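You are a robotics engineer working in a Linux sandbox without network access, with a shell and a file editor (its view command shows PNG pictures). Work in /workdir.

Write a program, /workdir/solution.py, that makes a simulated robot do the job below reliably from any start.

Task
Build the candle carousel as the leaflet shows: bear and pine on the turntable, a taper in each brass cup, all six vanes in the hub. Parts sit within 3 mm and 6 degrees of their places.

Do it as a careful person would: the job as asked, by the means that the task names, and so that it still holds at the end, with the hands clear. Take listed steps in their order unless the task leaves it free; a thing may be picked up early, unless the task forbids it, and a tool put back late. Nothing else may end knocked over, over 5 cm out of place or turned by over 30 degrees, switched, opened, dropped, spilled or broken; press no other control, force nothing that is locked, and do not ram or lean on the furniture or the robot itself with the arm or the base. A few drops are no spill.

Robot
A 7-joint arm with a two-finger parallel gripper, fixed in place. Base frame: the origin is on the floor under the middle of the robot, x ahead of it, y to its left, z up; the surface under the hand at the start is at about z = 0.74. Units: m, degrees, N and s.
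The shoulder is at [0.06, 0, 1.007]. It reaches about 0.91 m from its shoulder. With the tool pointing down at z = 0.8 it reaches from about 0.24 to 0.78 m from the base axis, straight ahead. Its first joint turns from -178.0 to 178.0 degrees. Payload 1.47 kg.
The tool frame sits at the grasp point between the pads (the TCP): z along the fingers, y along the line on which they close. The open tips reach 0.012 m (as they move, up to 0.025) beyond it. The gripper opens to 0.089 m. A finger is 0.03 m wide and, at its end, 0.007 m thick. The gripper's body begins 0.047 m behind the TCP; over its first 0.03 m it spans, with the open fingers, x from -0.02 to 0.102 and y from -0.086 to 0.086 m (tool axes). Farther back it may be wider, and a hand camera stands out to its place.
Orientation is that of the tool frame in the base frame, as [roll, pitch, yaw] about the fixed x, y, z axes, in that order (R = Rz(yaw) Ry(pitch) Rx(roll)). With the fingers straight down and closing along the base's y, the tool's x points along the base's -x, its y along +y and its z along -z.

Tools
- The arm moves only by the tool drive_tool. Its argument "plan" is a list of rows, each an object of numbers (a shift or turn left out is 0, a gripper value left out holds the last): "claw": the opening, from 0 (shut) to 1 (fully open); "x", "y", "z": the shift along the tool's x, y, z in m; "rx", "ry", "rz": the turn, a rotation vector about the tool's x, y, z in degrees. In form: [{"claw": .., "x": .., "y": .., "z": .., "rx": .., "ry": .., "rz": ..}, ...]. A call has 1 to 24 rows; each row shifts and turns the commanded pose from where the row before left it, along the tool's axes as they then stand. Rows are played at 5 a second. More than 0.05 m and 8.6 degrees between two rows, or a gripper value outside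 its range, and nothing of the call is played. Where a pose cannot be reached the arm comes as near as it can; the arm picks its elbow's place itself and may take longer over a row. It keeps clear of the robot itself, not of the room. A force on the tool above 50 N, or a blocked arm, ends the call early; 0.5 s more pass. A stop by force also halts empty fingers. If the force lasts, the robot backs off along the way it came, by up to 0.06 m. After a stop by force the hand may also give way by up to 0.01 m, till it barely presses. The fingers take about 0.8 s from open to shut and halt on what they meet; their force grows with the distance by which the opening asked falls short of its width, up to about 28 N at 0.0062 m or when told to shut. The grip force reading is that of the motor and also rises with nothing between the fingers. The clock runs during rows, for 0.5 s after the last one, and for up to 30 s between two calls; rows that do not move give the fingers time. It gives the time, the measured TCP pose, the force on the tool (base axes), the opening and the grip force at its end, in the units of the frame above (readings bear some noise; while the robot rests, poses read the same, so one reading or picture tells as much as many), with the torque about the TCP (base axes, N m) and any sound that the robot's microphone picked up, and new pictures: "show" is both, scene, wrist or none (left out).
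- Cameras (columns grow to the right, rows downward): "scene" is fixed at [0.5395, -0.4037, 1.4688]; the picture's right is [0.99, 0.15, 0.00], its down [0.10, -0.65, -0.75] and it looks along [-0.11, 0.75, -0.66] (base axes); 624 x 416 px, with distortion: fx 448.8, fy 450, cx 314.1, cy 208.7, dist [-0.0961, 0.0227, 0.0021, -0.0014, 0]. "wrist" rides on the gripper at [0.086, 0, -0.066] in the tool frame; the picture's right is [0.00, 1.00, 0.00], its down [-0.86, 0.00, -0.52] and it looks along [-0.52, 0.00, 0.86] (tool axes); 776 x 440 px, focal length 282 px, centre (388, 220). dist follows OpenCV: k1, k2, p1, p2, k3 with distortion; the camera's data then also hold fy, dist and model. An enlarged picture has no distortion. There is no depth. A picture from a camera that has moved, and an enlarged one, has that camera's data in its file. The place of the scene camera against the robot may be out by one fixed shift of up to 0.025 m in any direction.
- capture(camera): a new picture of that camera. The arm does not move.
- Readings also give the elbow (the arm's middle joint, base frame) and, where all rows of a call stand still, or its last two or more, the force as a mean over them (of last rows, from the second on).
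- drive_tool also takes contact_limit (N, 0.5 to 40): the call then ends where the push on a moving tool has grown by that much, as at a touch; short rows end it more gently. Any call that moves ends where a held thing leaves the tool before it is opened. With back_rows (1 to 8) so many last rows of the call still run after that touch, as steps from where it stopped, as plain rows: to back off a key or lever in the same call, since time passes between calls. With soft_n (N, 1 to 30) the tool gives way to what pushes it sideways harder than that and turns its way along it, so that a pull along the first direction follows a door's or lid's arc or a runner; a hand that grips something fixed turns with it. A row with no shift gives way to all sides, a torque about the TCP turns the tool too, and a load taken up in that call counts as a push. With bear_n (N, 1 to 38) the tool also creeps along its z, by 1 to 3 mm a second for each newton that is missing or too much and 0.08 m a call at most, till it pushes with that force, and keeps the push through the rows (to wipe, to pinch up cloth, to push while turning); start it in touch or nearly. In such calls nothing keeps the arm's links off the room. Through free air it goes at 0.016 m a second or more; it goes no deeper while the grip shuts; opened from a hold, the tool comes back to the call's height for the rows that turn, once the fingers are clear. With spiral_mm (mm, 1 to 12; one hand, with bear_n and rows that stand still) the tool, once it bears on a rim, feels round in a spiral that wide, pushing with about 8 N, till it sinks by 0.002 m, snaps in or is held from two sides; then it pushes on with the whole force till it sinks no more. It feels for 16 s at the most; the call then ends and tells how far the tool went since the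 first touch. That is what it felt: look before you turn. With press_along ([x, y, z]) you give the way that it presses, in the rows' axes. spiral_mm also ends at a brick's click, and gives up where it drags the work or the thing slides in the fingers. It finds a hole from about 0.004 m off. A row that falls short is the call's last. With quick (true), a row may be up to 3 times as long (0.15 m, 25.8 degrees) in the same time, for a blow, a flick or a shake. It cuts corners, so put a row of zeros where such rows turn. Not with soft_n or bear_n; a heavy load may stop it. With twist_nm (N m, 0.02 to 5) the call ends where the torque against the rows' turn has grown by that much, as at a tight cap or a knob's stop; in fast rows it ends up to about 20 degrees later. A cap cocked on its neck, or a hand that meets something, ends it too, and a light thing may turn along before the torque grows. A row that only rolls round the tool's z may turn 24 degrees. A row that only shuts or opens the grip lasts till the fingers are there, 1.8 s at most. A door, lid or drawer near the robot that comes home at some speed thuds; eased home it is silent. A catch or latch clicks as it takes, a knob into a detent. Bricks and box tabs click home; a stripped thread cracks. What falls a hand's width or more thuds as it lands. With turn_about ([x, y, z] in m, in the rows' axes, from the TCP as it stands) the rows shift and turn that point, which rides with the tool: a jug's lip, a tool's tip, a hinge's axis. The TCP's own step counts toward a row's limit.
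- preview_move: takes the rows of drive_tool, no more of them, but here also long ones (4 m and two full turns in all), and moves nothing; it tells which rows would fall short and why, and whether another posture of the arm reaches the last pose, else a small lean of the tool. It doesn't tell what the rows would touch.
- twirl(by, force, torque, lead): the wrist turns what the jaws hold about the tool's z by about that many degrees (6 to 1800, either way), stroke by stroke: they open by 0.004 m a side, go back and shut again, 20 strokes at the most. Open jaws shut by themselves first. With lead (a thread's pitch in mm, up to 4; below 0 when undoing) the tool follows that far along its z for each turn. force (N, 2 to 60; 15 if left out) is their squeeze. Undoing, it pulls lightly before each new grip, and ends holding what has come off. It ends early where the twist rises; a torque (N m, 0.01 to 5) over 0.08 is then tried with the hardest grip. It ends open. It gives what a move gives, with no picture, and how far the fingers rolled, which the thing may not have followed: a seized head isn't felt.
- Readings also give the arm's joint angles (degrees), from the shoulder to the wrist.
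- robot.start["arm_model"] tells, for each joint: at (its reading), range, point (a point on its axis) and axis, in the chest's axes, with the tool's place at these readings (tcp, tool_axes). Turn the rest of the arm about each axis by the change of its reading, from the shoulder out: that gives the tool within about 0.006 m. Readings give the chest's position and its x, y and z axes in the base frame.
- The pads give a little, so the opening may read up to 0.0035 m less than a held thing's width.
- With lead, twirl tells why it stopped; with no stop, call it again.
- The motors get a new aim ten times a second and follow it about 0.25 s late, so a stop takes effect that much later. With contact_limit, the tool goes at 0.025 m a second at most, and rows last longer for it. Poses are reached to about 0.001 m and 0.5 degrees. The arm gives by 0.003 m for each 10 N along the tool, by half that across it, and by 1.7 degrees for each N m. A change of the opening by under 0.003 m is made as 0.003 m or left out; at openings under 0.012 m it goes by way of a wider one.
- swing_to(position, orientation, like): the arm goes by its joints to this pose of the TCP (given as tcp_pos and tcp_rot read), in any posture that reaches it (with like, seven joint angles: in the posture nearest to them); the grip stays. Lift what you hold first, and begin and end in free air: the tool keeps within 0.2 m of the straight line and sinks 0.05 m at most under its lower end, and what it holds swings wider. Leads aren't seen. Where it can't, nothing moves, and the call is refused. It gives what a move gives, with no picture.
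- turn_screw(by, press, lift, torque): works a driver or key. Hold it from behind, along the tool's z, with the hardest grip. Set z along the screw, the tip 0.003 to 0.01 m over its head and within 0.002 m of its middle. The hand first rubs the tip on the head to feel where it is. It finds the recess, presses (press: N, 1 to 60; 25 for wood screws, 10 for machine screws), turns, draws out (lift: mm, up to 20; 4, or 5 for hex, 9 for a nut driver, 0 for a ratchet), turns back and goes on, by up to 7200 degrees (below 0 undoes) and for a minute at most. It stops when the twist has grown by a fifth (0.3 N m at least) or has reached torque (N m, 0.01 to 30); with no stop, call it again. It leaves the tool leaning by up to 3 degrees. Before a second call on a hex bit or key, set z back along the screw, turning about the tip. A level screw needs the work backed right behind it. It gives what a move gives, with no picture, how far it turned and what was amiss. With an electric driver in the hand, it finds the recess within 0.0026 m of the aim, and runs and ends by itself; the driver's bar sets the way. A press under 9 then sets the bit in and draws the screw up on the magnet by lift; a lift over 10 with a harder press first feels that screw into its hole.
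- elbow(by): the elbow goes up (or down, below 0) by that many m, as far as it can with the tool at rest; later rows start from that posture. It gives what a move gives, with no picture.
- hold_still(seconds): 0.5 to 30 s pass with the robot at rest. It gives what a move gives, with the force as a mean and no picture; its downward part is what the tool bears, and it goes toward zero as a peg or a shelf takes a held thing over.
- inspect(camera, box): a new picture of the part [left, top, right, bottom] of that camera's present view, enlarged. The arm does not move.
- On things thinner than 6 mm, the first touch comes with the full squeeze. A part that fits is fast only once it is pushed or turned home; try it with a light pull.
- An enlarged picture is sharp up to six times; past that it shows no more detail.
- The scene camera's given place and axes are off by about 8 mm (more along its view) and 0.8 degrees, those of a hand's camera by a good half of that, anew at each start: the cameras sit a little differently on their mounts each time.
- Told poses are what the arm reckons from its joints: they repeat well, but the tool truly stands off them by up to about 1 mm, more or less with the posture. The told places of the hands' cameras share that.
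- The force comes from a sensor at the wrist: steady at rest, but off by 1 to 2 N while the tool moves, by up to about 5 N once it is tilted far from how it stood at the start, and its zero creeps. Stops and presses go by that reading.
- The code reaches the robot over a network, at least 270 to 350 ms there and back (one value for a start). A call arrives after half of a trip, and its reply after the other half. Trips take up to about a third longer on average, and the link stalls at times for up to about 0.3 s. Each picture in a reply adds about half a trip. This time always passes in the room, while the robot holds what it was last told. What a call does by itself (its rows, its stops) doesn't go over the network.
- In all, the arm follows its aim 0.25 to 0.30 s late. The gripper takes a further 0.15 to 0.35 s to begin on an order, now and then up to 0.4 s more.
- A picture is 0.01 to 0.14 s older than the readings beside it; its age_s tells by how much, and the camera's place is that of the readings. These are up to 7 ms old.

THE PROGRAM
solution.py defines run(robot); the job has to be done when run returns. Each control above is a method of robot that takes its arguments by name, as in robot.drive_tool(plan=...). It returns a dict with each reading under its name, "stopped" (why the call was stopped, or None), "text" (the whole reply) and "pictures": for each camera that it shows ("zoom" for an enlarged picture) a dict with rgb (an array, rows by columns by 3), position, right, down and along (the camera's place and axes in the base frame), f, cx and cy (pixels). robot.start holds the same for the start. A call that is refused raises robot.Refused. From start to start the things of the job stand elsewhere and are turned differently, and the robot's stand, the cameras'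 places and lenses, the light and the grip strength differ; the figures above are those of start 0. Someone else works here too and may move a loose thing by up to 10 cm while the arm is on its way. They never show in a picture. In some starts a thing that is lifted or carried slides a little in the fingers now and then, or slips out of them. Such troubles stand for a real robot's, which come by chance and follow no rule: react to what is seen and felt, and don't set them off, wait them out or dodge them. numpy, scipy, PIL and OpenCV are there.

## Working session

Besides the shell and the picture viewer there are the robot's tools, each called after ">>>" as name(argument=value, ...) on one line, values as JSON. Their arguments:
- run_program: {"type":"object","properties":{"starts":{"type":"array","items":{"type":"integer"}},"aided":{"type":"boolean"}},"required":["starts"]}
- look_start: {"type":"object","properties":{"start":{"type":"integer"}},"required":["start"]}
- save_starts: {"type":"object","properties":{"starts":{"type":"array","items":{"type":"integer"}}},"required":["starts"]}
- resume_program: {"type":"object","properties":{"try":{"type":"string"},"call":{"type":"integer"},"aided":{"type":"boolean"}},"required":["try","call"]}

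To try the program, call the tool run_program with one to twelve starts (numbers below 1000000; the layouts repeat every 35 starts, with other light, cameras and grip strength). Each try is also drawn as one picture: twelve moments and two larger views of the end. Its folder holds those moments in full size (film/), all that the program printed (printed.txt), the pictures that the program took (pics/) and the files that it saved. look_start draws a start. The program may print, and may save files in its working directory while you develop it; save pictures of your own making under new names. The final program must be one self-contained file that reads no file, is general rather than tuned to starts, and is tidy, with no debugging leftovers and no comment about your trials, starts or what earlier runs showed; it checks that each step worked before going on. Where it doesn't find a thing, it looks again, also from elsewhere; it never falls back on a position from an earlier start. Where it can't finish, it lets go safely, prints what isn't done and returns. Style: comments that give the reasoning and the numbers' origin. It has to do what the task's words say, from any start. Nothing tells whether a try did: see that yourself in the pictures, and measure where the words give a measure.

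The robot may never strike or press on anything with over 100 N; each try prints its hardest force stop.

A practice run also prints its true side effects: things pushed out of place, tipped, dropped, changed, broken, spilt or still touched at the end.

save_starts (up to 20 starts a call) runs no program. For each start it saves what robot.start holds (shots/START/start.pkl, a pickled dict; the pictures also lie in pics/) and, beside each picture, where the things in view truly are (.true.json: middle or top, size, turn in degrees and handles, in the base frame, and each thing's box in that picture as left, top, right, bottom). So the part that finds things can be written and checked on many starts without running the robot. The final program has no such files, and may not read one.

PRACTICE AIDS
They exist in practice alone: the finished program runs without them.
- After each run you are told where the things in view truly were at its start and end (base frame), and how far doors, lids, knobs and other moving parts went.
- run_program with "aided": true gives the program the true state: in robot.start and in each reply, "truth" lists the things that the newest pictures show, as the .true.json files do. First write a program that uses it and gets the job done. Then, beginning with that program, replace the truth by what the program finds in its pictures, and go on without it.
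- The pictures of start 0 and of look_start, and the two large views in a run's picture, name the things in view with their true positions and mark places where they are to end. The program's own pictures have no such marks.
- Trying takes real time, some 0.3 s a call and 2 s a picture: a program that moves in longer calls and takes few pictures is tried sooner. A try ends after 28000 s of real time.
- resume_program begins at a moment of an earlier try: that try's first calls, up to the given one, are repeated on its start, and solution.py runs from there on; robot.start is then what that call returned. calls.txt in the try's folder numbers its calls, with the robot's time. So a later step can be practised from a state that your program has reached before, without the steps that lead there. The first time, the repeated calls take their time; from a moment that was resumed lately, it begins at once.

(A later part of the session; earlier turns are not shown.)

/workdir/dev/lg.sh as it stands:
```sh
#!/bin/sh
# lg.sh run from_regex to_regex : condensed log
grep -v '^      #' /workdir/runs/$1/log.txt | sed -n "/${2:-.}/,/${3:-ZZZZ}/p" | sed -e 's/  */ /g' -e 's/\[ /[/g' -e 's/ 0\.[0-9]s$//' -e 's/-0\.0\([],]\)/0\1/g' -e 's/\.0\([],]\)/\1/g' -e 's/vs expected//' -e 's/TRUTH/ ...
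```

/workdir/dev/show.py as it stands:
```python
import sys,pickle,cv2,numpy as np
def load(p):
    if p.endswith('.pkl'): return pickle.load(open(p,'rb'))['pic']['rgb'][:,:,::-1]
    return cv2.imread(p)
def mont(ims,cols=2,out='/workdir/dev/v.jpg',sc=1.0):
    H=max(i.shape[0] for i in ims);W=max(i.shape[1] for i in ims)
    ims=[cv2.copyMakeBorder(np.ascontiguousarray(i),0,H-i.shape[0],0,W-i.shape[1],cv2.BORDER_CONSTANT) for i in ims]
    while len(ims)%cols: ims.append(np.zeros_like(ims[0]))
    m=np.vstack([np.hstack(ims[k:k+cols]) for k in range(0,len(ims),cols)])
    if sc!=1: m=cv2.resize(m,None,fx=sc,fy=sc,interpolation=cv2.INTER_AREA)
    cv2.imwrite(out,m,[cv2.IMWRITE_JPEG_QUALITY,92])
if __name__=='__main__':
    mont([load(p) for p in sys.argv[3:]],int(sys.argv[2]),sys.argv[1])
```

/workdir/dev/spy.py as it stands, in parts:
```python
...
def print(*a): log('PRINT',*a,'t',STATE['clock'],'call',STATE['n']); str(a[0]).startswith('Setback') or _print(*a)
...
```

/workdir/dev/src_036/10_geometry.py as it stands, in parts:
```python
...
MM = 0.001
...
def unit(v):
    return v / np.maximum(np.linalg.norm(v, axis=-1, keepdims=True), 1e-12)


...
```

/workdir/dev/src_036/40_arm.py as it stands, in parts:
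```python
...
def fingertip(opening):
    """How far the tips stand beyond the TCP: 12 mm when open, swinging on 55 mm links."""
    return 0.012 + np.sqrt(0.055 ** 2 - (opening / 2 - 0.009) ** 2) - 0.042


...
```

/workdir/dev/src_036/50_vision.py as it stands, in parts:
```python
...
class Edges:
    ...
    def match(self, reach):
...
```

>>> run_program(starts=[490,491,493,494,496,498,500,503,504,507,508,510], aided=false)

```text
start 490: the program ran to its end; ended at 1213 s after 615 calls; force stops 0; side effects: none; picture: runs/036_start490/film.png
truly, at the start (base frame, m): carousel base middle [0.341, 0.336, 0.779], turned -38.0 degrees; carousel turntable middle [-0.003, 0.664, 0.815], turned 71.0 degrees; fretwork bear middle [0.301, 0.696, 0.762], turned -132.0 degrees; fretwork pine middle [0.142, 0.605, 0.774], turned 31.0 degrees; beeswax taper middle [0.675, 0.023, 0.788], turned -30.0 degrees; beeswax taper middle [0.702, 0.071, 0.788], turned -30.0 degrees; beeswax taper middle [0.73, 0.119, 0.788], turned -30.0 degrees; vane hub middle [0.561, 0.213, 0.749], turned 51.0 degrees; carousel vane middle [0.05, 0.469, 0.747], turned -83.0 degrees; carousel vane middle [0.229, 0.596, 0.747], turned 32.0 degrees; carousel vane middle [0.188, 0.49, 0.763], turned 136.0 degrees; carousel vane middle [0.424, 0.055, 0.763], turned -40.0 degrees; carousel vane middle [0.466, 0.105, 0.763], turned -40.0 degrees; carousel vane middle [0.508, 0.155, 0.763], turned -40.0 degrees; vane holder middle [0.436, 0.13, 0.752], turned -40.0 degrees; candle block middle [0.702, 0.071, 0.751], turned 60.0 degrees
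truly, at the end (base frame, m): carousel base middle [0.341, 0.336, 0.779], turned -38.0 degrees; carousel turntable middle [0.341, 0.337, 0.843], turned -44.0 degrees; fretwork bear middle [0.314, 0.367, 0.796], turned 49.0 degrees; fretwork pine middle [0.369, 0.309, 0.808], turned -133.0 degrees; beeswax taper middle [0.248, 0.35, 0.807], turned 143.0 degrees; beeswax taper middle [0.377, 0.249, 0.807], turned -36.0 degrees; beeswax taper middle [0.399, 0.411, 0.807], turned 52.0 degrees; vane hub middle [0.341, 0.337, 0.912], turned -162.0 degrees; carousel vane middle [0.394, 0.289, 0.921], turned -42.0 degrees; carousel vane middle [0.274, 0.315, 0.921], turned -162.0 degrees; carousel vane middle [0.356, 0.406, 0.921], turned 78.0 degrees; carousel vane middle [0.288, 0.385, 0.921], turned 138.0 degrees; carousel vane middle [0.326, 0.268, 0.921], turned -102.0 degrees; carousel vane middle [0.409, 0.359, 0.921], turned 18.0 degrees; vane holder middle [0.435, 0.13, 0.752], turned -41.0 degrees; carousel leaflet middle [0.627, 0.488, 0.873], turned -29.0 degrees
Setback: the pine slipped out of the fingers.
The carousel is built.

start 491: the program ran to its end; ended at 1076 s after 533 calls; force stops 0; side effects: none; picture: runs/036_start491/film.png
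truly, at the start (base frame, m): carousel base middle [0.392, 0.321, 0.779], turned -41.0 degrees; carousel turntable middle [0.061, 0.612, 0.815], turned 46.0 degrees; fretwork bear middle [0.254, 0.652, 0.762], turned 26.0 degrees; fretwork pine middle [0.109, 0.723, 0.774], turned -123.0 degrees; beeswax taper middle [0.603, -0.023, 0.788], turned -59.0 degrees; beeswax taper middle [0.65, 0.005, 0.788], turned -59.0 degrees; beeswax taper middle [0.697, 0.034, 0.788], turned -59.0 degrees; vane hub middle [0.621, 0.343, 0.749], turned 137.0 degrees; carousel vane middle [0.132, 0.457, 0.747], turned 153.0 degrees; carousel vane middle [0.346, 0.573, 0.747], turned -35.0 degrees; carousel vane middle [0.277, 0.508, 0.763], turned 134.0 degrees; carousel vane middle [0.507, 0.086, 0.763], turned -53.0 degrees; carousel vane middle [0.559, 0.125, 0.763], turned -53.0 degrees; carousel vane middle [0.612, 0.163, 0.763], turned -53.0 degrees; vane holder middle [0.536, 0.156, 0.752], turned -53.0 degrees; vane holder middle [0.258, 0.434, 0.752], turned 134.0 degrees
truly, at the end (base frame, m): carousel base middle [0.391, 0.321, 0.779], turned -41.0 degrees; carousel turntable middle [0.391, 0.32, 0.843], turned 134.0 degrees; fretwork bear middle [0.416, 0.29, 0.796], turned -137.0 degrees; fretwork pine middle [0.363, 0.348, 0.808], turned 45.0 degrees; beeswax taper middle [0.298, 0.338, 0.807], turned -100.0 degrees; beeswax taper middle [0.452, 0.392, 0.807], turned -70.0 degrees; beeswax taper middle [0.421, 0.233, 0.807], turned -128.0 degrees; vane hub middle [0.391, 0.32, 0.912], turned 75.0 degrees; carousel vane middle [0.341, 0.371, 0.921], turned 135.0 degrees; carousel vane middle [0.459, 0.339, 0.921], turned 15.0 degrees; carousel vane middle [0.372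, 0.252, 0.921], turned -105.0 degrees; carousel vane middle [0.322, 0.302, 0.921], turned -165.0 degrees; carousel vane middle [0.441, 0.27, 0.921], turned -45.0 degrees; carousel vane middle [0.409, 0.389, 0.921], turned 75.0 degrees; vane holder middle [0.536, 0.156, 0.752], turned -54.0 degrees; vane holder middle [0.258, 0.434, 0.752], turned 134.0 degrees
The carousel is built.

start 493: the program ran to its end; ended at 1159 s after 552 calls; force stops 0; side effects: none; picture: runs/036_start493/film.png
truly, at the start (base frame, m): carousel base middle [0.435, 0.204, 0.779], turned -137.0 degrees; carousel turntable middle [0.125, 0.496, 0.815], turned 92.0 degrees; fretwork bear middle [0.488, 0.483, 0.762], turned 134.0 degrees; fretwork pine middle [0.303, 0.447, 0.774], turned 24.0 degrees; beeswax taper middle [0.712, -0.129, 0.788], turned -50.0 degrees; beeswax taper middle [0.755, -0.094, 0.788], turned -50.0 degrees; beeswax taper middle [0.797, -0.059, 0.788], turned -50.0 degrees; vane hub middle [0.817, 0.179, 0.749], turned 58.0 degrees; carousel vane middle [0.263, 0.336, 0.747], turned 104.0 degrees; carousel vane middle [0.236, 0.596, 0.747], turned 126.0 degrees; carousel vane middle [0.545, 0.337, 0.747], turned 151.0 degrees; carousel vane middle [0.559, -0.006, 0.763], turned -55.0 degrees; carousel vane middle [0.612, 0.031, 0.763], turned -55.0 degrees; carousel vane middle [0.671, 0.227, 0.747], turned 173.0 degrees; vane holder middle [0.589, 0.063, 0.752], turned -55.0 degrees; vane holder middle [0.355, 0.377, 0.752], turned 141.0 degrees
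truly, at the end (base frame, m): carousel base middle [0.436, 0.204, 0.779], turned -137.0 degrees; carousel turntable middle [0.436, 0.203, 0.843], turned 117.0 degrees; fretwork bear middle [0.45, 0.167, 0.796], turned -154.0 degrees; fretwork pine middle [0.418, 0.238, 0.808], turned 28.0 degrees; beeswax taper middle [0.463, 0.294, 0.807], turned 112.0 degrees; beeswax taper middle [0.5, 0.136, 0.807], turned 145.0 degrees; beeswax taper middle [0.344, 0.183, 0.807], turned 112.0 degrees; vane hub middle [0.436, 0.204, 0.912], turned 63.0 degrees; carousel vane middle [0.404, 0.14, 0.921], turned -117.0 degrees; carousel vane middle [0.397, 0.263, 0.921], turned 123.0 degrees; carousel vane middle [0.507, 0.207, 0.921], turned 3.0 degrees; carousel vane middle [0.468, 0.267, 0.921], turned 63.0 degrees; carousel vane middle [0.474, 0.144, 0.921], turned -57.0 degrees; carousel vane middle [0.365, 0.2, 0.921], turned -177.0 degrees; vane holder middle [0.589, 0.063, 0.752], turned -55.0 degrees; vane holder middle [0.355, 0.377, 0.752], turned 141.0 degrees
The carousel is built.

start 494: the program ran to its end; ended at 1382 s after 664 calls; force stops 0; side effects: none; picture: runs/036_start494/film.png
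truly, at the start (base frame, m): carousel base middle [0.407, 0.01, 0.779], turned -87.0 degrees; carousel turntable middle [0.29, 0.511, 0.815], turned 8.0 degrees; fretwork bear middle [0.546, 0.462, 0.762], turned -18.0 degrees; fretwork pine middle [0.426, 0.423, 0.774], turned 102.0 degrees; beeswax taper middle [0.309, -0.461, 0.788], turned -80.0 degrees; beeswax taper middle [0.363, -0.452, 0.788], turned -80.0 degrees; beeswax taper middle [0.417, -0.442, 0.788], turned -80.0 degrees; vane hub middle [0.414, -0.354, 0.749], turned -3.0 degrees; carousel vane middle [0.465, 0.268, 0.751], turned -121.0 degrees; carousel vane middle [0.326, 0.218, 0.756], turned -160.0 degrees; carousel vane middle [0.587, 0.368, 0.747], turned 5.0 degrees; carousel vane middle [0.317, -0.284, 0.747], turned -81.0 degrees; carousel vane middle [0.592, -0.159, 0.747], turned -90.0 degrees; carousel vane middle [0.46, -0.237, 0.751], turned 114.0 degrees; vane holder middle [0.379, 0.199, 0.752], turned 93.0 degrees; vane holder middle [0.388, -0.177, 0.752], turned -97.0 degrees
truly, at the end (base frame, m): carousel base middle [0.407, 0.01, 0.779], turned -87.0 degrees; carousel turntable middle [0.406, 0.01, 0.843], turned -83.0 degrees; fretwork bear middle [0.408, -0.029, 0.796], turned -175.0 degrees; fretwork pine middle [0.402, 0.049, 0.808], turned 7.0 degrees; beeswax taper middle [0.501, 0.014, 0.807], turned -88.0 degrees; beeswax taper middle [0.364, -0.074, 0.807], turned -28.0 degrees; beeswax taper middle [0.356, 0.088, 0.807], turned -17.0 degrees; vane hub middle [0.406, 0.01, 0.912], turned 150.0 degrees; carousel vane middle [0.405, 0.081, 0.921], turned 90.0 degrees; carousel vane middle [0.345, -0.026, 0.921], turned -150.0 degrees; carousel vane middle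 [0.467, 0.046, 0.921], turned 30.0 degrees; carousel vane middle [0.468, -0.025, 0.921], turned -30.0 degrees; carousel vane middle [0.344, 0.045, 0.921], turned 150.0 degrees; carousel vane middle [0.407, -0.061, 0.921], turned -90.0 degrees; vane holder middle [0.379, 0.199, 0.752], turned 93.0 degrees; carousel leaflet middle [0.734, 0.073, 0.873], turned -90.0 degrees
Setback: the vane slipped out of the fingers.
The carousel is built.

start 496: the program ran to its end; ended at 1099 s after 548 calls; force stops 0; side effects: none; picture: runs/036_start496/film.png
truly, at the start (base frame, m): carousel base middle [0.392, 0.259, 0.779], turned -41.0 degrees; carousel turntable middle [0.249, 0.647, 0.815], turned 48.0 degrees; fretwork bear middle [0.356, 0.527, 0.762], turned -59.0 degrees; fretwork pine middle [0.416, 0.464, 0.774], turned -33.0 degrees; beeswax taper middle [0.617, -0.073, 0.788], turned -68.0 degrees; beeswax taper middle [0.668, -0.052, 0.788], turned -68.0 degrees; beeswax taper middle [0.719, -0.032, 0.788], turned -68.0 degrees; vane hub middle [0.632, 0.185, 0.749], turned 143.0 degrees; carousel vane middle [0.084, 0.398, 0.747], turned 133.0 degrees; carousel vane middle [0.297, 0.502, 0.747], turned -48.0 degrees; carousel vane middle [0.244, 0.41, 0.763], turned 135.0 degrees; carousel vane middle [0.488, 0.026, 0.763], turned -38.0 degrees; carousel vane middle [0.528, 0.077, 0.763], turned -38.0 degrees; carousel vane middle [0.784, 0.088, 0.747], turned -15.0 degrees; vane holder middle [0.497, 0.101, 0.752], turned -38.0 degrees; candle block middle [0.668, -0.052, 0.751], turned 22.0 degrees
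truly, at the end (base frame, m): carousel base middle [0.392, 0.259, 0.779], turned -41.0 degrees; carousel turntable middle [0.392, 0.26, 0.843], turned 127.0 degrees; fretwork bear middle [0.412, 0.226, 0.796], turned -144.0 degrees; fretwork pine middle [0.368, 0.292, 0.808], turned 37.0 degrees; beeswax taper middle [0.3, 0.278, 0.807], turned 77.0 degrees; beeswax taper middle [0.422, 0.171, 0.807], turned 97.0 degrees; beeswax taper middle [0.454, 0.33, 0.807], turned -79.0 degrees; vane hub middle [0.392, 0.26, 0.912], turned -171.0 degrees; carousel vane middle [0.418, 0.326, 0.921], turned 69.0 degrees; carousel vane middle [0.462, 0.27, 0.921], turned 9.0 degrees; carousel vane middle [0.437, 0.205, 0.921], turned -51.0 degrees; carousel vane middle [0.367, 0.194, 0.921], turned -111.0 degrees; carousel vane middle [0.348, 0.315, 0.921], turned 129.0 degrees; carousel vane middle [0.322, 0.249, 0.921], turned -171.0 degrees; vane holder middle [0.226, 0.336, 0.752], turned 135.0 degrees; carousel leaflet middle [0.67, 0.439, 0.873], turned -54.0 degrees
The carousel is built.

start 498: the program ran to its end; ended at 1130 s after 545 calls; force stops 0; side effects: none; picture: runs/036_start498/film.png
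truly, at the start (base frame, m): carousel base middle [0.39, 0.315, 0.779], turned -47.0 degrees; carousel turntable middle [0.015, 0.571, 0.815], turned 60.0 degrees; fretwork bear middle [0.214, 0.686, 0.762], turned 50.0 degrees; fretwork pine middle [0.3, 0.641, 0.774], turned -139.0 degrees; beeswax taper middle [0.646, -0.033, 0.788], turned -58.0 degrees; beeswax taper middle [0.693, -0.003, 0.788], turned -58.0 degrees; beeswax taper middle [0.739, 0.026, 0.788], turned -58.0 degrees; vane hub middle [0.686, 0.158, 0.749], turned -88.0 degrees; carousel vane middle [0.137, 0.439, 0.747], turned 2.0 degrees; carousel vane middle [0.325, 0.591, 0.747], turned 38.0 degrees; carousel vane middle [0.261, 0.502, 0.763], turned 135.0 degrees; carousel vane middle [0.651, 0.263, 0.747], turned 30.0 degrees; carousel vane middle [0.537, 0.119, 0.763], turned -42.0 degrees; carousel vane middle [0.549, 0.413, 0.747], turned -51.0 degrees; vane holder middle [0.243, 0.428, 0.752], turned 135.0 degrees; vane holder middle [0.508, 0.145, 0.752], turned -42.0 degrees
truly, at the end (base frame, m): carousel base middle [0.39, 0.315, 0.779], turned -47.0 degrees; carousel turntable middle [0.389, 0.315, 0.843], turned 137.0 degrees; fretwork bear middle [0.416, 0.285, 0.796], turned -135.0 degrees; fretwork pine middle [0.361, 0.342, 0.808], turned 48.0 degrees; beeswax taper middle [0.411, 0.222, 0.807], turned -45.0 degrees; beeswax taper middle [0.3, 0.343, 0.807], turned 15.0 degrees; beeswax taper middle [0.459, 0.378, 0.807], turned 146.0 degrees; vane hub middle [0.39, 0.314, 0.912], turned -167.0 degrees; carousel vane middle [0.459, 0.33, 0.921], turned 13.0 degrees; carousel vane middle [0.321, 0.299, 0.921], turned -167.0 degrees; carousel vane middle [0.369,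 0.246, 0.921], turned -107.0 degrees; carousel vane middle [0.438, 0.263, 0.921], turned -47.0 degrees; carousel vane middle [0.341, 0.366, 0.921], turned 133.0 degrees; carousel vane middle [0.411, 0.382, 0.921], turned 73.0 degrees; vane holder middle [0.244, 0.428, 0.752], turned 135.0 degrees; vane holder middle [0.508, 0.145, 0.752], turned -42.0 degrees
The carousel is built.

start 500: the program ran to its end; ended at 2622 s after 1250 calls; force stops 0; side effects: none; picture: runs/036_start500/film.png
truly, at the start (base frame, m): carousel base middle [0.41, 0.339, 0.779], turned -43.0 degrees; carousel turntable middle [0.118, 0.583, 0.815], turned -45.0 degrees; fretwork bear middle [0.32, 0.682, 0.762], turned 164.0 degrees; fretwork pine middle [0.21, 0.632, 0.774], turned -113.0 degrees; beeswax taper middle [0.698, -0.016, 0.788], turned -44.0 degrees; beeswax taper middle [0.736, 0.024, 0.788], turned -44.0 degrees; beeswax taper middle [0.775, 0.063, 0.788], turned -44.0 degrees; vane hub middle [0.714, 0.166, 0.749], turned -178.0 degrees; carousel vane middle [0.182, 0.436, 0.763], turned 143.0 degrees; carousel vane middle [0.221, 0.488, 0.763], turned 143.0 degrees; carousel vane middle [0.5, 0.54, 0.747], turned -17.0 degrees; carousel vane middle [0.588, 0.422, 0.747], turned 128.0 degrees; carousel vane middle [0.585, 0.119, 0.747], turned 10.0 degrees; carousel vane middle [0.812, 0.343, 0.747], turned -55.0 degrees; vane holder middle [0.253, 0.465, 0.752], turned 143.0 degrees
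truly, at the end (base frame, m): carousel base middle [0.411, 0.338, 0.779], turned -43.0 degrees; carousel turntable middle [0.411, 0.338, 0.843], turned 128.0 degrees; fretwork bear middle [0.433, 0.305, 0.796], turned -142.0 degrees; fretwork pine middle [0.387, 0.369, 0.808], turned -139.0 degrees; beeswax taper middle [0.438, 0.249, 0.807], turned -115.0 degrees; beeswax taper middle [0.32, 0.359, 0.807], turned -115.0 degrees; beeswax taper middle [0.475, 0.408, 0.807], turned -145.0 degrees; vane hub middle [0.411, 0.338, 0.912], turned -46.0 degrees; carousel vane middle [0.46, 0.287, 0.921], turned -46.0 degrees; carousel vane middle [0.431, 0.406, 0.921], turned 74.0 degrees; carousel vane middle [0.391, 0.27, 0.921], turned -106.0 degrees; carousel vane middle [0.342, 0.321, 0.921], turned -167.0 degrees; carousel vane middle [0.362, 0.389, 0.921], turned 134.0 degrees; carousel vane middle [0.838, 0.35, 0.747], turned -56.0 degrees; vane holder middle [0.534, 0.208, 0.752], turned -45.0 degrees; candle block middle [0.736, 0.024, 0.751], turned 46.0 degrees
Setback: the fingers did not shut on the vane.
Setback: the vane slipped out of the fingers.
Setback: the fingers did not shut on the vane.
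Setback: the fingers did not shut on the vane.
Setback: the fingers did not shut on the vane.
Setback: the fingers did not shut on the vane.
Setback: there is no way to take the vane.
Setback: there is no way to take the vane.
Setback: there is no way to take the vane.
Setback: there is no way to take the vane.
Setback: there is no way to take the vane.
Setback: there is no way to take the vane.
Setback: there is no way to take the vane.
Setback: there is no way to take the vane.
Setback: there is no way to take the vane.
Setback: there is no way to take the vane.
Setback: there is no way to take the vane.
Setback: there is no way to take the vane.
Not built in: vane.

start 503: the program ran to its end; ended at 1184 s after 581 calls; force stops 0; side effects: none; picture: runs/036_start503/film.png
truly, at the start (base frame, m): carousel base middle [0.415, 0.329, 0.779], turned -48.0 degrees; carousel turntable middle [0.073, 0.635, 0.815], turned 141.0 degrees; fretwork bear middle [0.24, 0.766, 0.762], turned -159.0 degrees; fretwork pine middle [0.174, 0.566, 0.774], turned 157.0 degrees; beeswax taper middle [0.611, -0.045, 0.788], turned -36.0 degrees; beeswax taper middle [0.644, 0.0, 0.788], turned -36.0 degrees; beeswax taper middle [0.677, 0.044, 0.788], turned -36.0 degrees; vane hub middle [0.511, 0.03, 0.749], turned -166.0 degrees; carousel vane middle [0.186, 0.412, 0.763], turned 133.0 degrees; carousel vane middle [0.234, 0.456, 0.763], turned 133.0 degrees; carousel vane middle [0.328, 0.576, 0.747], turned 156.0 degrees; carousel vane middle [0.694, 0.235, 0.747], turned -46.0 degrees; carousel vane middle [0.527, 0.145, 0.763], turned -45.0 degrees; carousel vane middle [0.646, 0.166, 0.747], turned -60.0 degrees; vane holder middle [0.261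, 0.427, 0.752], turned 133.0 degrees; vane holder middle [0.499, 0.173, 0.752], turned -45.0 degrees
truly, at the end (base frame, m): carousel base middle [0.415, 0.329, 0.779], turned -48.0 degrees; carousel turntable middle [0.415, 0.328, 0.843], turned 134.0 degrees; fretwork bear middle [0.391, 0.359, 0.796], turned 43.0 degrees; fretwork pine middle [0.442, 0.3, 0.808], turned 43.0 degrees; beeswax taper middle [0.436, 0.236, 0.807], turned 123.0 degrees; beeswax taper middle [0.326, 0.357, 0.807], turned -28.0 degrees; beeswax taper middle [0.485, 0.392, 0.807], turned 68.0 degrees; vane hub middle [0.415, 0.328, 0.912], turned 71.0 degrees; carousel vane middle [0.392, 0.261, 0.921], turned -109.0 degrees; carousel vane middle [0.461, 0.275, 0.921], turned -49.0 degrees; carousel vane middle [0.485, 0.342, 0.921], turned 11.0 degrees; carousel vane middle [0.438, 0.395, 0.921], turned 71.0 degrees; carousel vane middle [0.369, 0.382, 0.921], turned 131.0 degrees; carousel vane middle [0.345, 0.315, 0.921], turned -169.0 degrees; vane holder middle [0.261, 0.427, 0.752], turned 133.0 degrees
Setback: a turntable is no longer where it was.
The carousel is built.

start 504: the program ran to its end; ended at 1075 s after 540 calls; force stops 0; side effects: none; picture: runs/036_start504/film.png
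truly, at the start (base frame, m): carousel base middle [0.383, 0.222, 0.779], turned -43.0 degrees; fretwork bear middle [0.378, 0.568, 0.762], turned -130.0 degrees; fretwork pine middle [0.445, 0.437, 0.774], turned -29.0 degrees; beeswax taper middle [0.617, -0.119, 0.788], turned -53.0 degrees; beeswax taper middle [0.661, -0.086, 0.788], turned -53.0 degrees; beeswax taper middle [0.705, -0.053, 0.788], turned -53.0 degrees; vane hub middle [0.769, 0.044, 0.749], turned -134.0 degrees; carousel vane middle [0.101, 0.419, 0.747], turned -105.0 degrees; carousel vane middle [0.278, 0.565, 0.747], turned -113.0 degrees; carousel vane middle [0.274, 0.407, 0.763], turned 129.0 degrees; carousel vane middle [0.67, 0.127, 0.747], turned 51.0 degrees; carousel vane middle [0.537, 0.06, 0.763], turned -48.0 degrees; carousel vane middle [0.552, -0.054, 0.747], turned 41.0 degrees; vane holder middle [0.51, 0.089, 0.752], turned -48.0 degrees; vane holder middle [0.248, 0.336, 0.752], turned 129.0 degrees; carousel leaflet middle [0.693, 0.458, 0.873], turned -35.0 degrees
truly, at the end (base frame, m): carousel base middle [0.383, 0.222, 0.779], turned -43.0 degrees; carousel turntable middle [0.382, 0.222, 0.843], turned -55.0 degrees; fretwork bear middle [0.363, 0.256, 0.796], turned 35.0 degrees; fretwork pine middle [0.405, 0.189, 0.808], turned 36.0 degrees; beeswax taper middle [0.291, 0.242, 0.807], turned 27.0 degrees; beeswax taper middle [0.447, 0.291, 0.807], turned -157.0 degrees; beeswax taper middle [0.409, 0.131, 0.807], turned -127.0 degrees; vane hub middle [0.382, 0.222, 0.912], turned 123.0 degrees; carousel vane middle [0.311, 0.218, 0.921], turned -177.0 degrees; carousel vane middle [0.415, 0.285, 0.921], turned 63.0 degrees; carousel vane middle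 [0.344, 0.282, 0.921], turned 123.0 degrees; carousel vane middle [0.35, 0.159, 0.921], turned -117.0 degrees; carousel vane middle [0.421, 0.162, 0.921], turned -57.0 degrees; carousel vane middle [0.453, 0.226, 0.921], turned 3.0 degrees; vane holder middle [0.248, 0.336, 0.752], turned 129.0 degrees; vane holder middle [0.511, 0.089, 0.752], turned -48.0 degrees
Setback: a vane is no longer where it was.
The carousel is built.

start 507: the program ran to its end; ended at 1220 s after 580 calls; force stops 0; side effects: none; picture: runs/036_start507/film.png
truly, at the start (base frame, m): carousel base middle [0.319, 0.388, 0.779], turned -46.0 degrees; carousel turntable middle [-0.012, 0.601, 0.815], turned -46.0 degrees; fretwork bear middle [0.062, 0.784, 0.762], turned 122.0 degrees; fretwork pine middle [0.269, 0.628, 0.774], turned -89.0 degrees; beeswax taper middle [0.529, -0.033, 0.788], turned -13.0 degrees; beeswax taper middle [0.542, 0.021, 0.788], turned -13.0 degrees; beeswax taper middle [0.555, 0.074, 0.788], turned -13.0 degrees; vane hub middle [0.64, 0.264, 0.749], turned -138.0 degrees; carousel vane middle [0.044, 0.452, 0.763], turned 121.0 degrees; carousel vane middle [0.173, 0.513, 0.75], turned 163.0 degrees; carousel vane middle [-0.062, 0.747, 0.747], turned -171.0 degrees; carousel vane middle [0.407, 0.116, 0.747], turned 76.0 degrees; carousel vane middle [0.506, 0.305, 0.747], turned -9.0 degrees; carousel vane middle [0.446, 0.21, 0.763], turned -45.0 degrees; vane holder middle [0.372, 0.192, 0.752], turned -45.0 degrees; carousel leaflet middle [0.505, 0.606, 0.873], turned -44.0 degrees
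truly, at the end (base frame, m): carousel base middle [0.319, 0.388, 0.779], turned -46.0 degrees; carousel turntable middle [0.319, 0.388, 0.843], turned 147.0 degrees; fretwork bear middle [0.35, 0.364, 0.796], turned -126.0 degrees; fretwork pine middle [0.286, 0.409, 0.808], turned 59.0 degrees; beeswax taper middle [0.342, 0.297, 0.807], turned 121.0 degrees; beeswax taper middle [0.229, 0.413, 0.807], turned 151.0 degrees; beeswax taper middle [0.387, 0.453, 0.807], turned -30.0 degrees; vane hub middle [0.319, 0.388, 0.912], turned -155.0 degrees; carousel vane middle [0.377, 0.348, 0.921], turned -35.0 degrees; carousel vane middle [0.314, 0.317, 0.921], turned -95.0 degrees; carousel vane middle [0.325, 0.459, 0.921], turned 85.0 degrees; carousel vane middle [0.383, 0.418, 0.921], turned 25.0 degrees; carousel vane middle [0.26, 0.428, 0.921], turned 145.0 degrees; carousel vane middle [0.255, 0.357, 0.921], turned -155.0 degrees; vane holder middle [0.119, 0.452, 0.752], turned 122.0 degrees; carousel leaflet middle [0.505, 0.606, 0.873], turned -44.0 degrees
Setback: a vane is no longer where it was.
The carousel is built.

start 508: the program ran to its end; ended at 1413 s after 659 calls; force stops 0; side effects: none; picture: runs/036_start508/film.png
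truly, at the start (base frame, m): carousel base middle [0.438, 0.358, 0.779], turned -43.0 degrees; carousel turntable middle [0.107, 0.672, 0.815], turned 115.0 degrees; fretwork bear middle [0.309, 0.658, 0.762], turned 75.0 degrees; fretwork pine middle [0.24, 0.741, 0.774], turned 1.0 degrees; beeswax taper middle [0.681, 0.055, 0.788], turned -48.0 degrees; beeswax taper middle [0.722, 0.092, 0.788], turned -48.0 degrees; beeswax taper middle [0.763, 0.129, 0.788], turned -48.0 degrees; vane hub middle [0.777, -0.051, 0.749], turned 88.0 degrees; carousel vane middle [0.185, 0.428, 0.763], turned 141.0 degrees; carousel vane middle [0.226, 0.479, 0.763], turned 141.0 degrees; carousel vane middle [0.352, 0.553, 0.747], turned 146.0 degrees; carousel vane middle [0.516, 0.134, 0.763], turned -45.0 degrees; carousel vane middle [0.642, 0.167, 0.747], turned -43.0 degrees; carousel vane middle [0.647, 0.309, 0.747], turned 18.0 degrees; vane holder middle [0.534, 0.208, 0.752], turned -45.0 degrees; candle block middle [0.722, 0.092, 0.751], turned 42.0 degrees
truly, at the end (base frame, m): carousel base middle [0.438, 0.358, 0.779], turned -43.0 degrees; carousel turntable middle [0.438, 0.358, 0.843], turned 131.0 degrees; fretwork bear middle [0.461, 0.326, 0.796], turned -140.0 degrees; fretwork pine middle [0.412, 0.388, 0.808], turned 43.0 degrees; beeswax taper middle [0.465, 0.267, 0.807], turned -122.0 degrees; beeswax taper middle [0.502, 0.426, 0.807], turned -60.0 degrees; beeswax taper middle [0.347, 0.379, 0.807], turned 148.0 degrees; vane hub middle [0.438, 0.358, 0.912], turned 130.0 degrees; carousel vane middle [0.414, 0.291, 0.921], turned -110.0 degrees; carousel vane middle [0.368, 0.345, 0.921], turned -170.0 degrees; carousel vane middle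 [0.483, 0.303, 0.921], turned -50.0 degrees; carousel vane middle [0.392, 0.412, 0.921], turned 130.0 degrees; carousel vane middle [0.462, 0.424, 0.921], turned 70.0 degrees; carousel vane middle [0.508, 0.37, 0.921], turned 10.0 degrees; vane holder middle [0.257, 0.454, 0.752], turned 141.0 degrees; vane holder middle [0.534, 0.208, 0.752], turned -45.0 degrees
Setback: the seat of the vane has moved.
The carousel is built.

start 510: the program ran to its end; ended at 1037 s after 535 calls; force stops 0; side effects: none; picture: runs/036_start510/film.png
truly, at the start (base frame, m): carousel base middle [0.375, -0.06, 0.779], turned -91.0 degrees; carousel turntable middle [0.429, 0.375, 0.815], turned 40.0 degrees; fretwork bear middle [0.651, 0.173, 0.762], turned -135.0 degrees; fretwork pine middle [0.597, -0.006, 0.774], turned -99.0 degrees; beeswax taper middle [0.357, -0.469, 0.788], turned -100.0 degrees; beeswax taper middle [0.411, -0.478, 0.788], turned -100.0 degrees; beeswax taper middle [0.465, -0.488, 0.788], turned -100.0 degrees; vane hub middle [0.372, -0.389, 0.749], turned -88.0 degrees; carousel vane middle [0.296, 0.168, 0.763], turned 92.0 degrees; carousel vane middle [0.378, 0.209, 0.747], turned 16.0 degrees; carousel vane middle [0.542, 0.13, 0.747], turned 177.0 degrees; carousel vane middle [0.31, -0.27, 0.763], turned -90.0 degrees; carousel vane middle [0.553, -0.36, 0.747], turned -105.0 degrees; carousel vane middle [0.416, -0.301, 0.747], turned -14.0 degrees; vane holder middle [0.375, -0.23, 0.752], turned -90.0 degrees; candle block middle [0.411, -0.478, 0.751], turned -10.0 degrees
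truly, at the end (base frame, m): carousel base middle [0.375, -0.06, 0.779], turned -91.0 degrees; carousel turntable middle [0.374, -0.06, 0.843], turned -103.0 degrees; fretwork bear middle [0.387, -0.023, 0.796], turned -12.0 degrees; fretwork pine middle [0.366, -0.099, 0.808], turned 166.0 degrees; beeswax taper middle [0.469, -0.063, 0.807], turned -2.0 degrees; beeswax taper middle [0.325, -0.14, 0.807], turned -70.0 degrees; beeswax taper middle [0.329, 0.022, 0.807], turned 51.0 degrees; vane hub middle [0.374, -0.06, 0.912], turned 81.0 degrees; carousel vane middle [0.363, -0.131, 0.921], turned -99.0 degrees; carousel vane middle [0.44, -0.035, 0.921], turned 21.0 degrees; carousel vane middle [0.319, -0.016, 0.921], turned 141.0 degrees; carousel vane middle [0.429, -0.105, 0.921], turned -39.0 degrees; carousel vane middle [0.308, -0.086, 0.921], turned -159.0 degrees; carousel vane middle [0.385, 0.01, 0.921], turned 81.0 degrees; vane holder middle [0.362, 0.131, 0.752], turned 92.0 degrees; carousel leaflet middle [0.751, -0.107, 0.873], turned -82.0 degrees
The carousel is built.
```

```bash
cd /workdir; grep -n "log(\|Spy\|pickle\|open(" solution.py | cut -c1-120; ls runs/*/ -d | grep -E "start(10|45|80|115|150|185|220|255|290|325|360|395|430|465)/"; dev/lg.sh 030_start395 2>&1 | cut -c1-170 | grep -A14 "study vane \[7[6-9]\|study vane \[8" | head -50; ls runs/036_start500/pics | wc -l
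```

```text
684:# Each colour's range in log(red / green), log(blue / green) and log(green), counted from the
700:    logs = np.log(np.maximum(rgb, 0) + np.float32(6))
811:        logs = np.log(self.blurred(1.0) + 20)
runs/018_start45/
runs/021_start185/
runs/027_start290/
runs/030_start395/
 study vane [777.3,385.6,754.2] [-34,9.5,-54.1]
 refit vane s0.83 seen3.6/4 moved [0.8 -1.1 -1.4] 1.7deg
 plan vane cost 16.7 3.4s grasp [16.6,-22.1,15.9] [113.8,3.2,172.7] w14.1 TABLE [141.5,631.3,755.4] [-41.1,8.8,-93.9]
 take
 refit vane s0.79 seen4.3/5 moved [0. -0.2 0.5] 0.4deg
PRINT Setback: the fingers did not shut on the vane. t 1228.8 call 621
SURVEY t 1233.7
 refit base s0.40 seen2.6/9 moved [0. 0. 0.] 0.2deg 1.6s
 AUDIT
 refit base s0.57 seen2.0/3 moved [0.5 0.8 0. ] 0.1deg 1.0s
 refit turntable s0.72 seen1.4/3 moved [-0.1 0. 0. ] 1.0deg misfit 0.3mm 0.2deg
 refit bear s0.52 seen1.1/3 moved [-0.2 0.5 0.2] 0.6deg misfit 0.6mm 1.5deg
 refit pine s0.40 seen1.3/3 moved [-0.3 -0.4 0.1] 0.6deg misfit 0.4mm 0.6deg
 refit hub s0.53 seen1.9/3 moved [-0.7 -0.3 0.2] 1.6deg misfit 0.3mm 0.2deg
 refit vane s0.70 seen2.5/3 moved [0.1 0.2 1. ] 0.7deg misfit 0.9mm 3.6deg
--
 study vane [777.6,386.9,753.6] [-34.1,8.1,-55.5]
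 refit vane s0.77 seen3.6/4 moved [1. -1.2 -2.1] 1.2deg
 plan vane cost 20.2 3.8s grasp [16.6,-22.1,15.9] [-113.8,-3.2,-7.3] w14.1 TABLE [112.9,536.5,755.4] [-41.1,8.8,56.1]
 take
 refit vane s0.77 seen4.4/5 moved [0. -0. 0.1] 0.4deg
 hold vane s0.62 seen0.70  [0.7,-3.3,1.2] [-7.3,-0.8,-1.8] 
 plan vane cost 11.6 1.4s grasp [16.2,-24.3,13.1] [-106.4,-1.7,-8.6] w12.2 TABLE [141.5,631.3,755.9] [-41.1,9.1,-93.9]
 put_down
 NOT built 9s cpu
STEP vane t 1338.6 call 675
 plan vane cost 2.0 1.3s grasp [20,-3.4,30.1] [172,0,-180] w9.4 seat [421.9,324.8,921.6] [0.1,0.1,-48]
 study vane [140.8,631.3,752.5] [-32,8.7,-92.5]
 refit vane s0.85 seen3.6/4 moved [1.8 0.6 0.9] 3.4deg
 refit vane holder s0.82 seen1.6/4 moved [1.4 0.4 -0.1] 0.1deg
 plan vane cost 1.8 1.1s grasp [20,0,30.3] [-180,0,-180] w7.8 seat [421.9,324.8,921.6] [0.1,0.1,-48]
936
```

View /workdir/runs/036_start500/film.png

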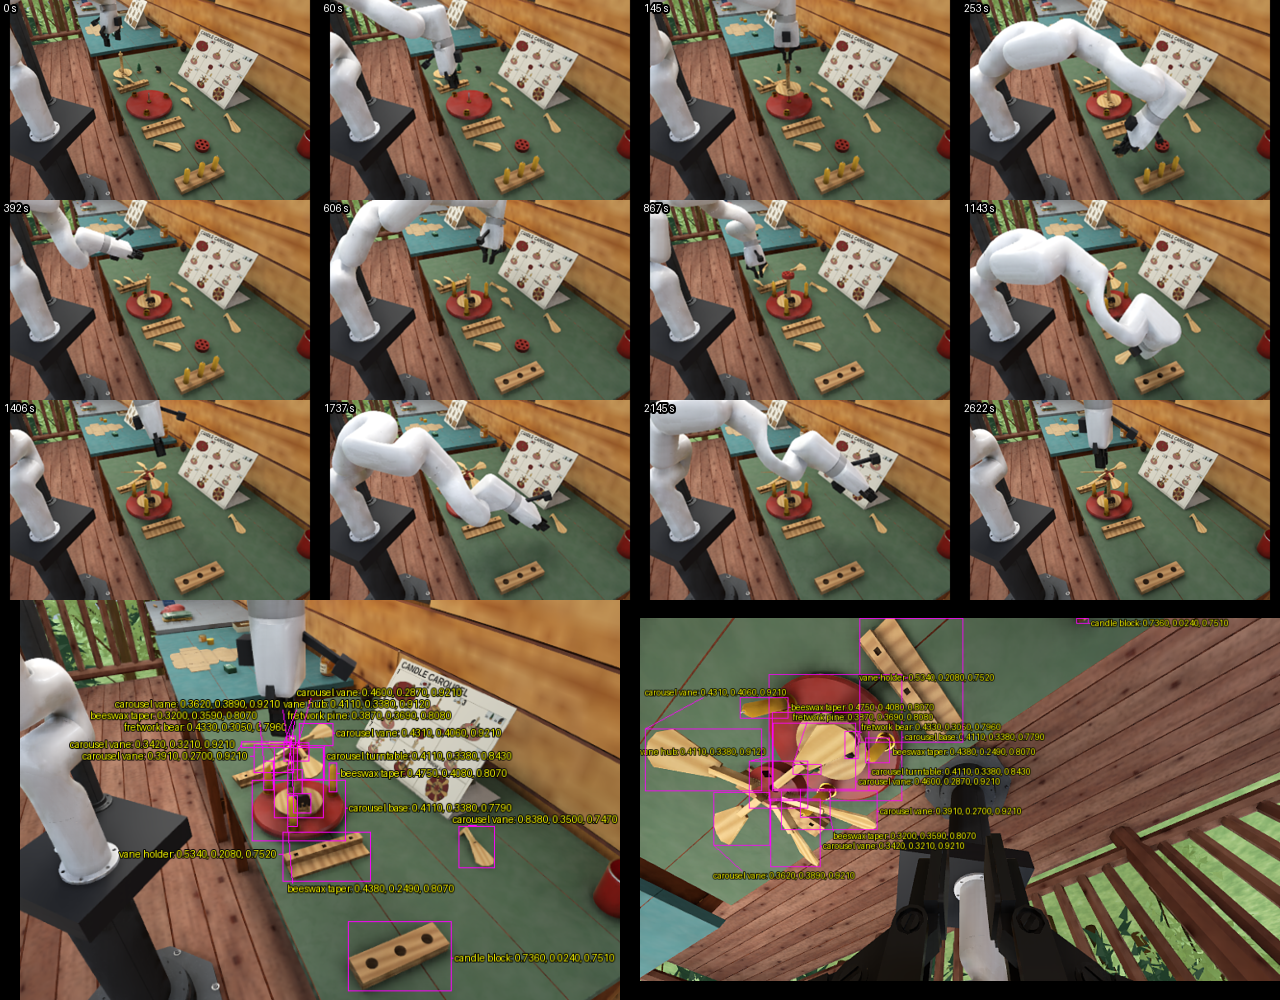

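```bash
cd /workdir && cat > dev/u6.py <<'EOF'
from lib import *
import re,collections
S=collections.defaultdict(lambda:[0,[]])
for f in sorted(glob.glob('/workdir/runs/0[23][0-9]_start*/log.txt')):
    if int(f.split('/')[3][:3])<20: continue
    L=open(f).read().splitlines(); last=None
    for i,l in enumerate(L):
        m=re.match(r'    plan vane cost \S+ \S+ grasp \[(.*?)\] \[(.*?)\] w(\S+)',l)
        if m: last=m
        if l=='  take' and last and L[i-1].startswith('    plan vane'):
            p=np.array(eval(last[1]))*MM; R=Rotation.from_euler('xyz',eval(last[2]),degrees=True).as_matrix(); w=float(last[3])*MM
            if abs(R[0,1])>.5: continue
            tip=p+R[:,2]*fingertip(w); depth=(tip-(np.array([20,0,6])*MM))[1:]@unit(R[1:,2])/np.linalg.norm(R[1:,2])
            roll=np.degrees(np.arctan2(R[1,2],-R[2,2]))
            out=''
            for k in L[i+1:i+16]:
                if k.startswith('PRINT Setback'): out=k[15:60]; break
                if k.startswith('    hold'): break
            key=(abs(round(roll)),min((3.5,2,.5),key=lambda d:abs(d-depth*1e3)))
            if 'not where' in out: continue
            S[key][0]+=1
            if out: S[key][1].append(f.split('/')[3][:3]+':'+f.split('/')[3][9:]+' '+('shut' if 'shut' in out else 'slip' if 'slip' in out else out[4:25]))
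for k in sorted(S): print(k,S[k][0],S[k][1])
EOF
dev/py u6.py; grep -n -A12 "plan vane cost 16.7" runs/030_start395/log.txt | cut -c1-170 | tail -12; grep "plan vane.*w14" runs/027_start290/log.txt runs/018_start45/log.txt runs/021_start185/log.txt | cut -c1-200 | head
```

```text
(0, 0.5) 337 ['030:399 slip']
(0, 2) 113 []
(0, 3.5) 4 []
(8, 0.5) 214 ['022:206 shut', '023:225 shut', '035:462 slip']
(8, 2) 6 []
(16, 0.5) 3 []
(16, 2) 5 []
(16, 3.5) 17 []
(24, 0.5) 1 []
(24, 2) 1 []
(24, 3.5) 45 []
(32, 0.5) 4 ['030:410 shut']
(32, 3.5) 24 []
(44, 3.5) 6 ['022:201 vane does not sit in ']
(56, 0.5) 2 []
(66, 0.5) 4 ['027:290 shut', '027:290 shut', '030:395 shut']
(90, 0.5) 11 ['023:222 thing was in the way ']
(100, 0.5) 4 []
1059-  take
1060-      #614 drive t1214.6 n2 [0.7376, 0.1915, 0.8579] [-179.8, -49.9, 24.3] w0.0221 F[-1.7, -1.6, -2.2] q[1, 39, 10, 108, -29, -17, 13] ''
1061-      #615 swing t1218.0 n0 [0.7613, 0.3484, 0.833] [147.0, -2.1, 121.0] w0.0221 F[-1.4, -1.0, -1.8] q[24, 53, 3, 74, 7, 21, -101] ''
1062-      #616 inspect [237, 162, 515, 320]
1063-    refit vane s0.79 seen4.3/5 moved [ 0.  -0.2  0.5] 0.4deg   0.1s
1064-      #617 drive t1219.8 n2 [0.7624, 0.3473, 0.8132] [147.3, -2.5, 120.9] w0.0221 F[-1.2, -1.1, -1.8] q[23, 55, 4, 73, 7, 20, -102] ''
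1065-      #618 drive t1222.7 n10 [0.7827, 0.3623, 0.7762] [147.3, -2.5, 120.9] w0.0221 F[-1.4, -0.9, -1.3] q[24, 66, 3, 60, 6, 22, -101] ''
1066-      #619 drive t1224.6 n2 [0.7836, 0.3627, 0.7795] [146.8, -2.6, 120.8] w0.0 F[-0.9, -1.3, -0.7] q[24, 65, 4, 60, 6, 22, -101] ''
1067-      #620 drive t1226.4 n2 [0.7837, 0.3628, 0.7796] [146.8, -2.6, 120.8] w0.0221 F[-1.5, -1.1, -1.5] q[24, 65, 4, 60, 6, 22, -101] ''
1068-      #621 drive t1228.8 n7 [0.7633, 0.349, 0.8373] [146.8, -2.6, 120.9] w0.0221 F[-1.2, -1.1, -1.6] q[23, 53, 4, 73, 6, 21, -101] ''
1069-PRINT Setback: the fingers did not shut on the vane. t 1228.8 call 621
1070-      #622 swing t1230.3 n0 [0.7629, 0.3487, 0.9918] [146.9, -2.6, 120.9] w0.0221 F[-1.1, -1.1, -1.8] q[23, 43, 4, 65, 4, 40, -97] ''
runs/027_start290/log.txt:    plan vane cost 15.0 2.6s grasp [16.6, -22.1, 15.9] [113.8, 3.2, 172.7] w14.1 TABLE [101.9, 671.2, 755.4] [-41.1, 8.8, -93.9]
runs/027_start290/log.txt:    plan vane cost 14.7 2.4s grasp [16.6, -22.1, 15.9] [113.8, 3.2, 172.7] w14.1 TABLE [141.9, 651.2, 755.4] [-41.1, 8.8, -93.9]
runs/027_start290/log.txt:    plan vane cost 14.6 2.1s grasp [16.6, -22.1, 15.9] [113.8, 3.2, 172.7] w14.1 TABLE [116.1, 625.2, 755.4] [-41.1, 8.8, -63.9]
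runs/027_start290/log.txt:    plan vane cost 14.7 2.6s grasp [16.6, -22.1, 15.9] [113.8, 3.2, 172.7] w14.1 TABLE [116.1, 625.2, 755.4] [-41.1, 8.8, -63.9]
runs/027_start290/log.txt:    plan vane cost 14.6 2.5s grasp [16.6, -22.1, 15.9] [113.8, 3.2, 172.7] w14.1 TABLE [116.1, 625.2, 755.4] [-41.1, 8.8, -63.9]
runs/027_start290/log.txt:    plan vane cost 14.7 2.7s grasp [16.6, -22.1, 15.9] [113.8, 3.2, 172.7] w14.1 TABLE [116.1, 625.2, 755.4] [-41.1, 8.8, -63.9]
runs/027_start290/log.txt:    plan vane cost 14.6 2.1s grasp [16.6, -22.1, 15.9] [113.8, 3.2, 172.7] w14.1 TABLE [116.1, 625.2, 755.4] [-41.1, 8.8, -63.9]
runs/027_start290/log.txt:    plan vane cost 14.7 2.5s grasp [16.6, -22.1, 15.9] [113.8, 3.2, 172.7] w14.1 TABLE [141.9, 631.2, 755.4] [-41.1, 8.8, -93.9]
runs/027_start290/log.txt:    plan vane cost 17.5 3.2s grasp [20.0, -22.4, 16.0] [114.0, 0.0, 180.0] w14.1 TABLE [141.7, 631.4, 751.8] [-40.9, 6.6, -93.7]
runs/027_start290/log.txt:    plan vane cost 16.8 2.3s grasp [16.6, -22.1, 15.9] [-113.8, -3.2, -7.3] w14.1 TABLE [113.3, 536.4, 755.4] [-41.1, 8.8, 56.1]
```

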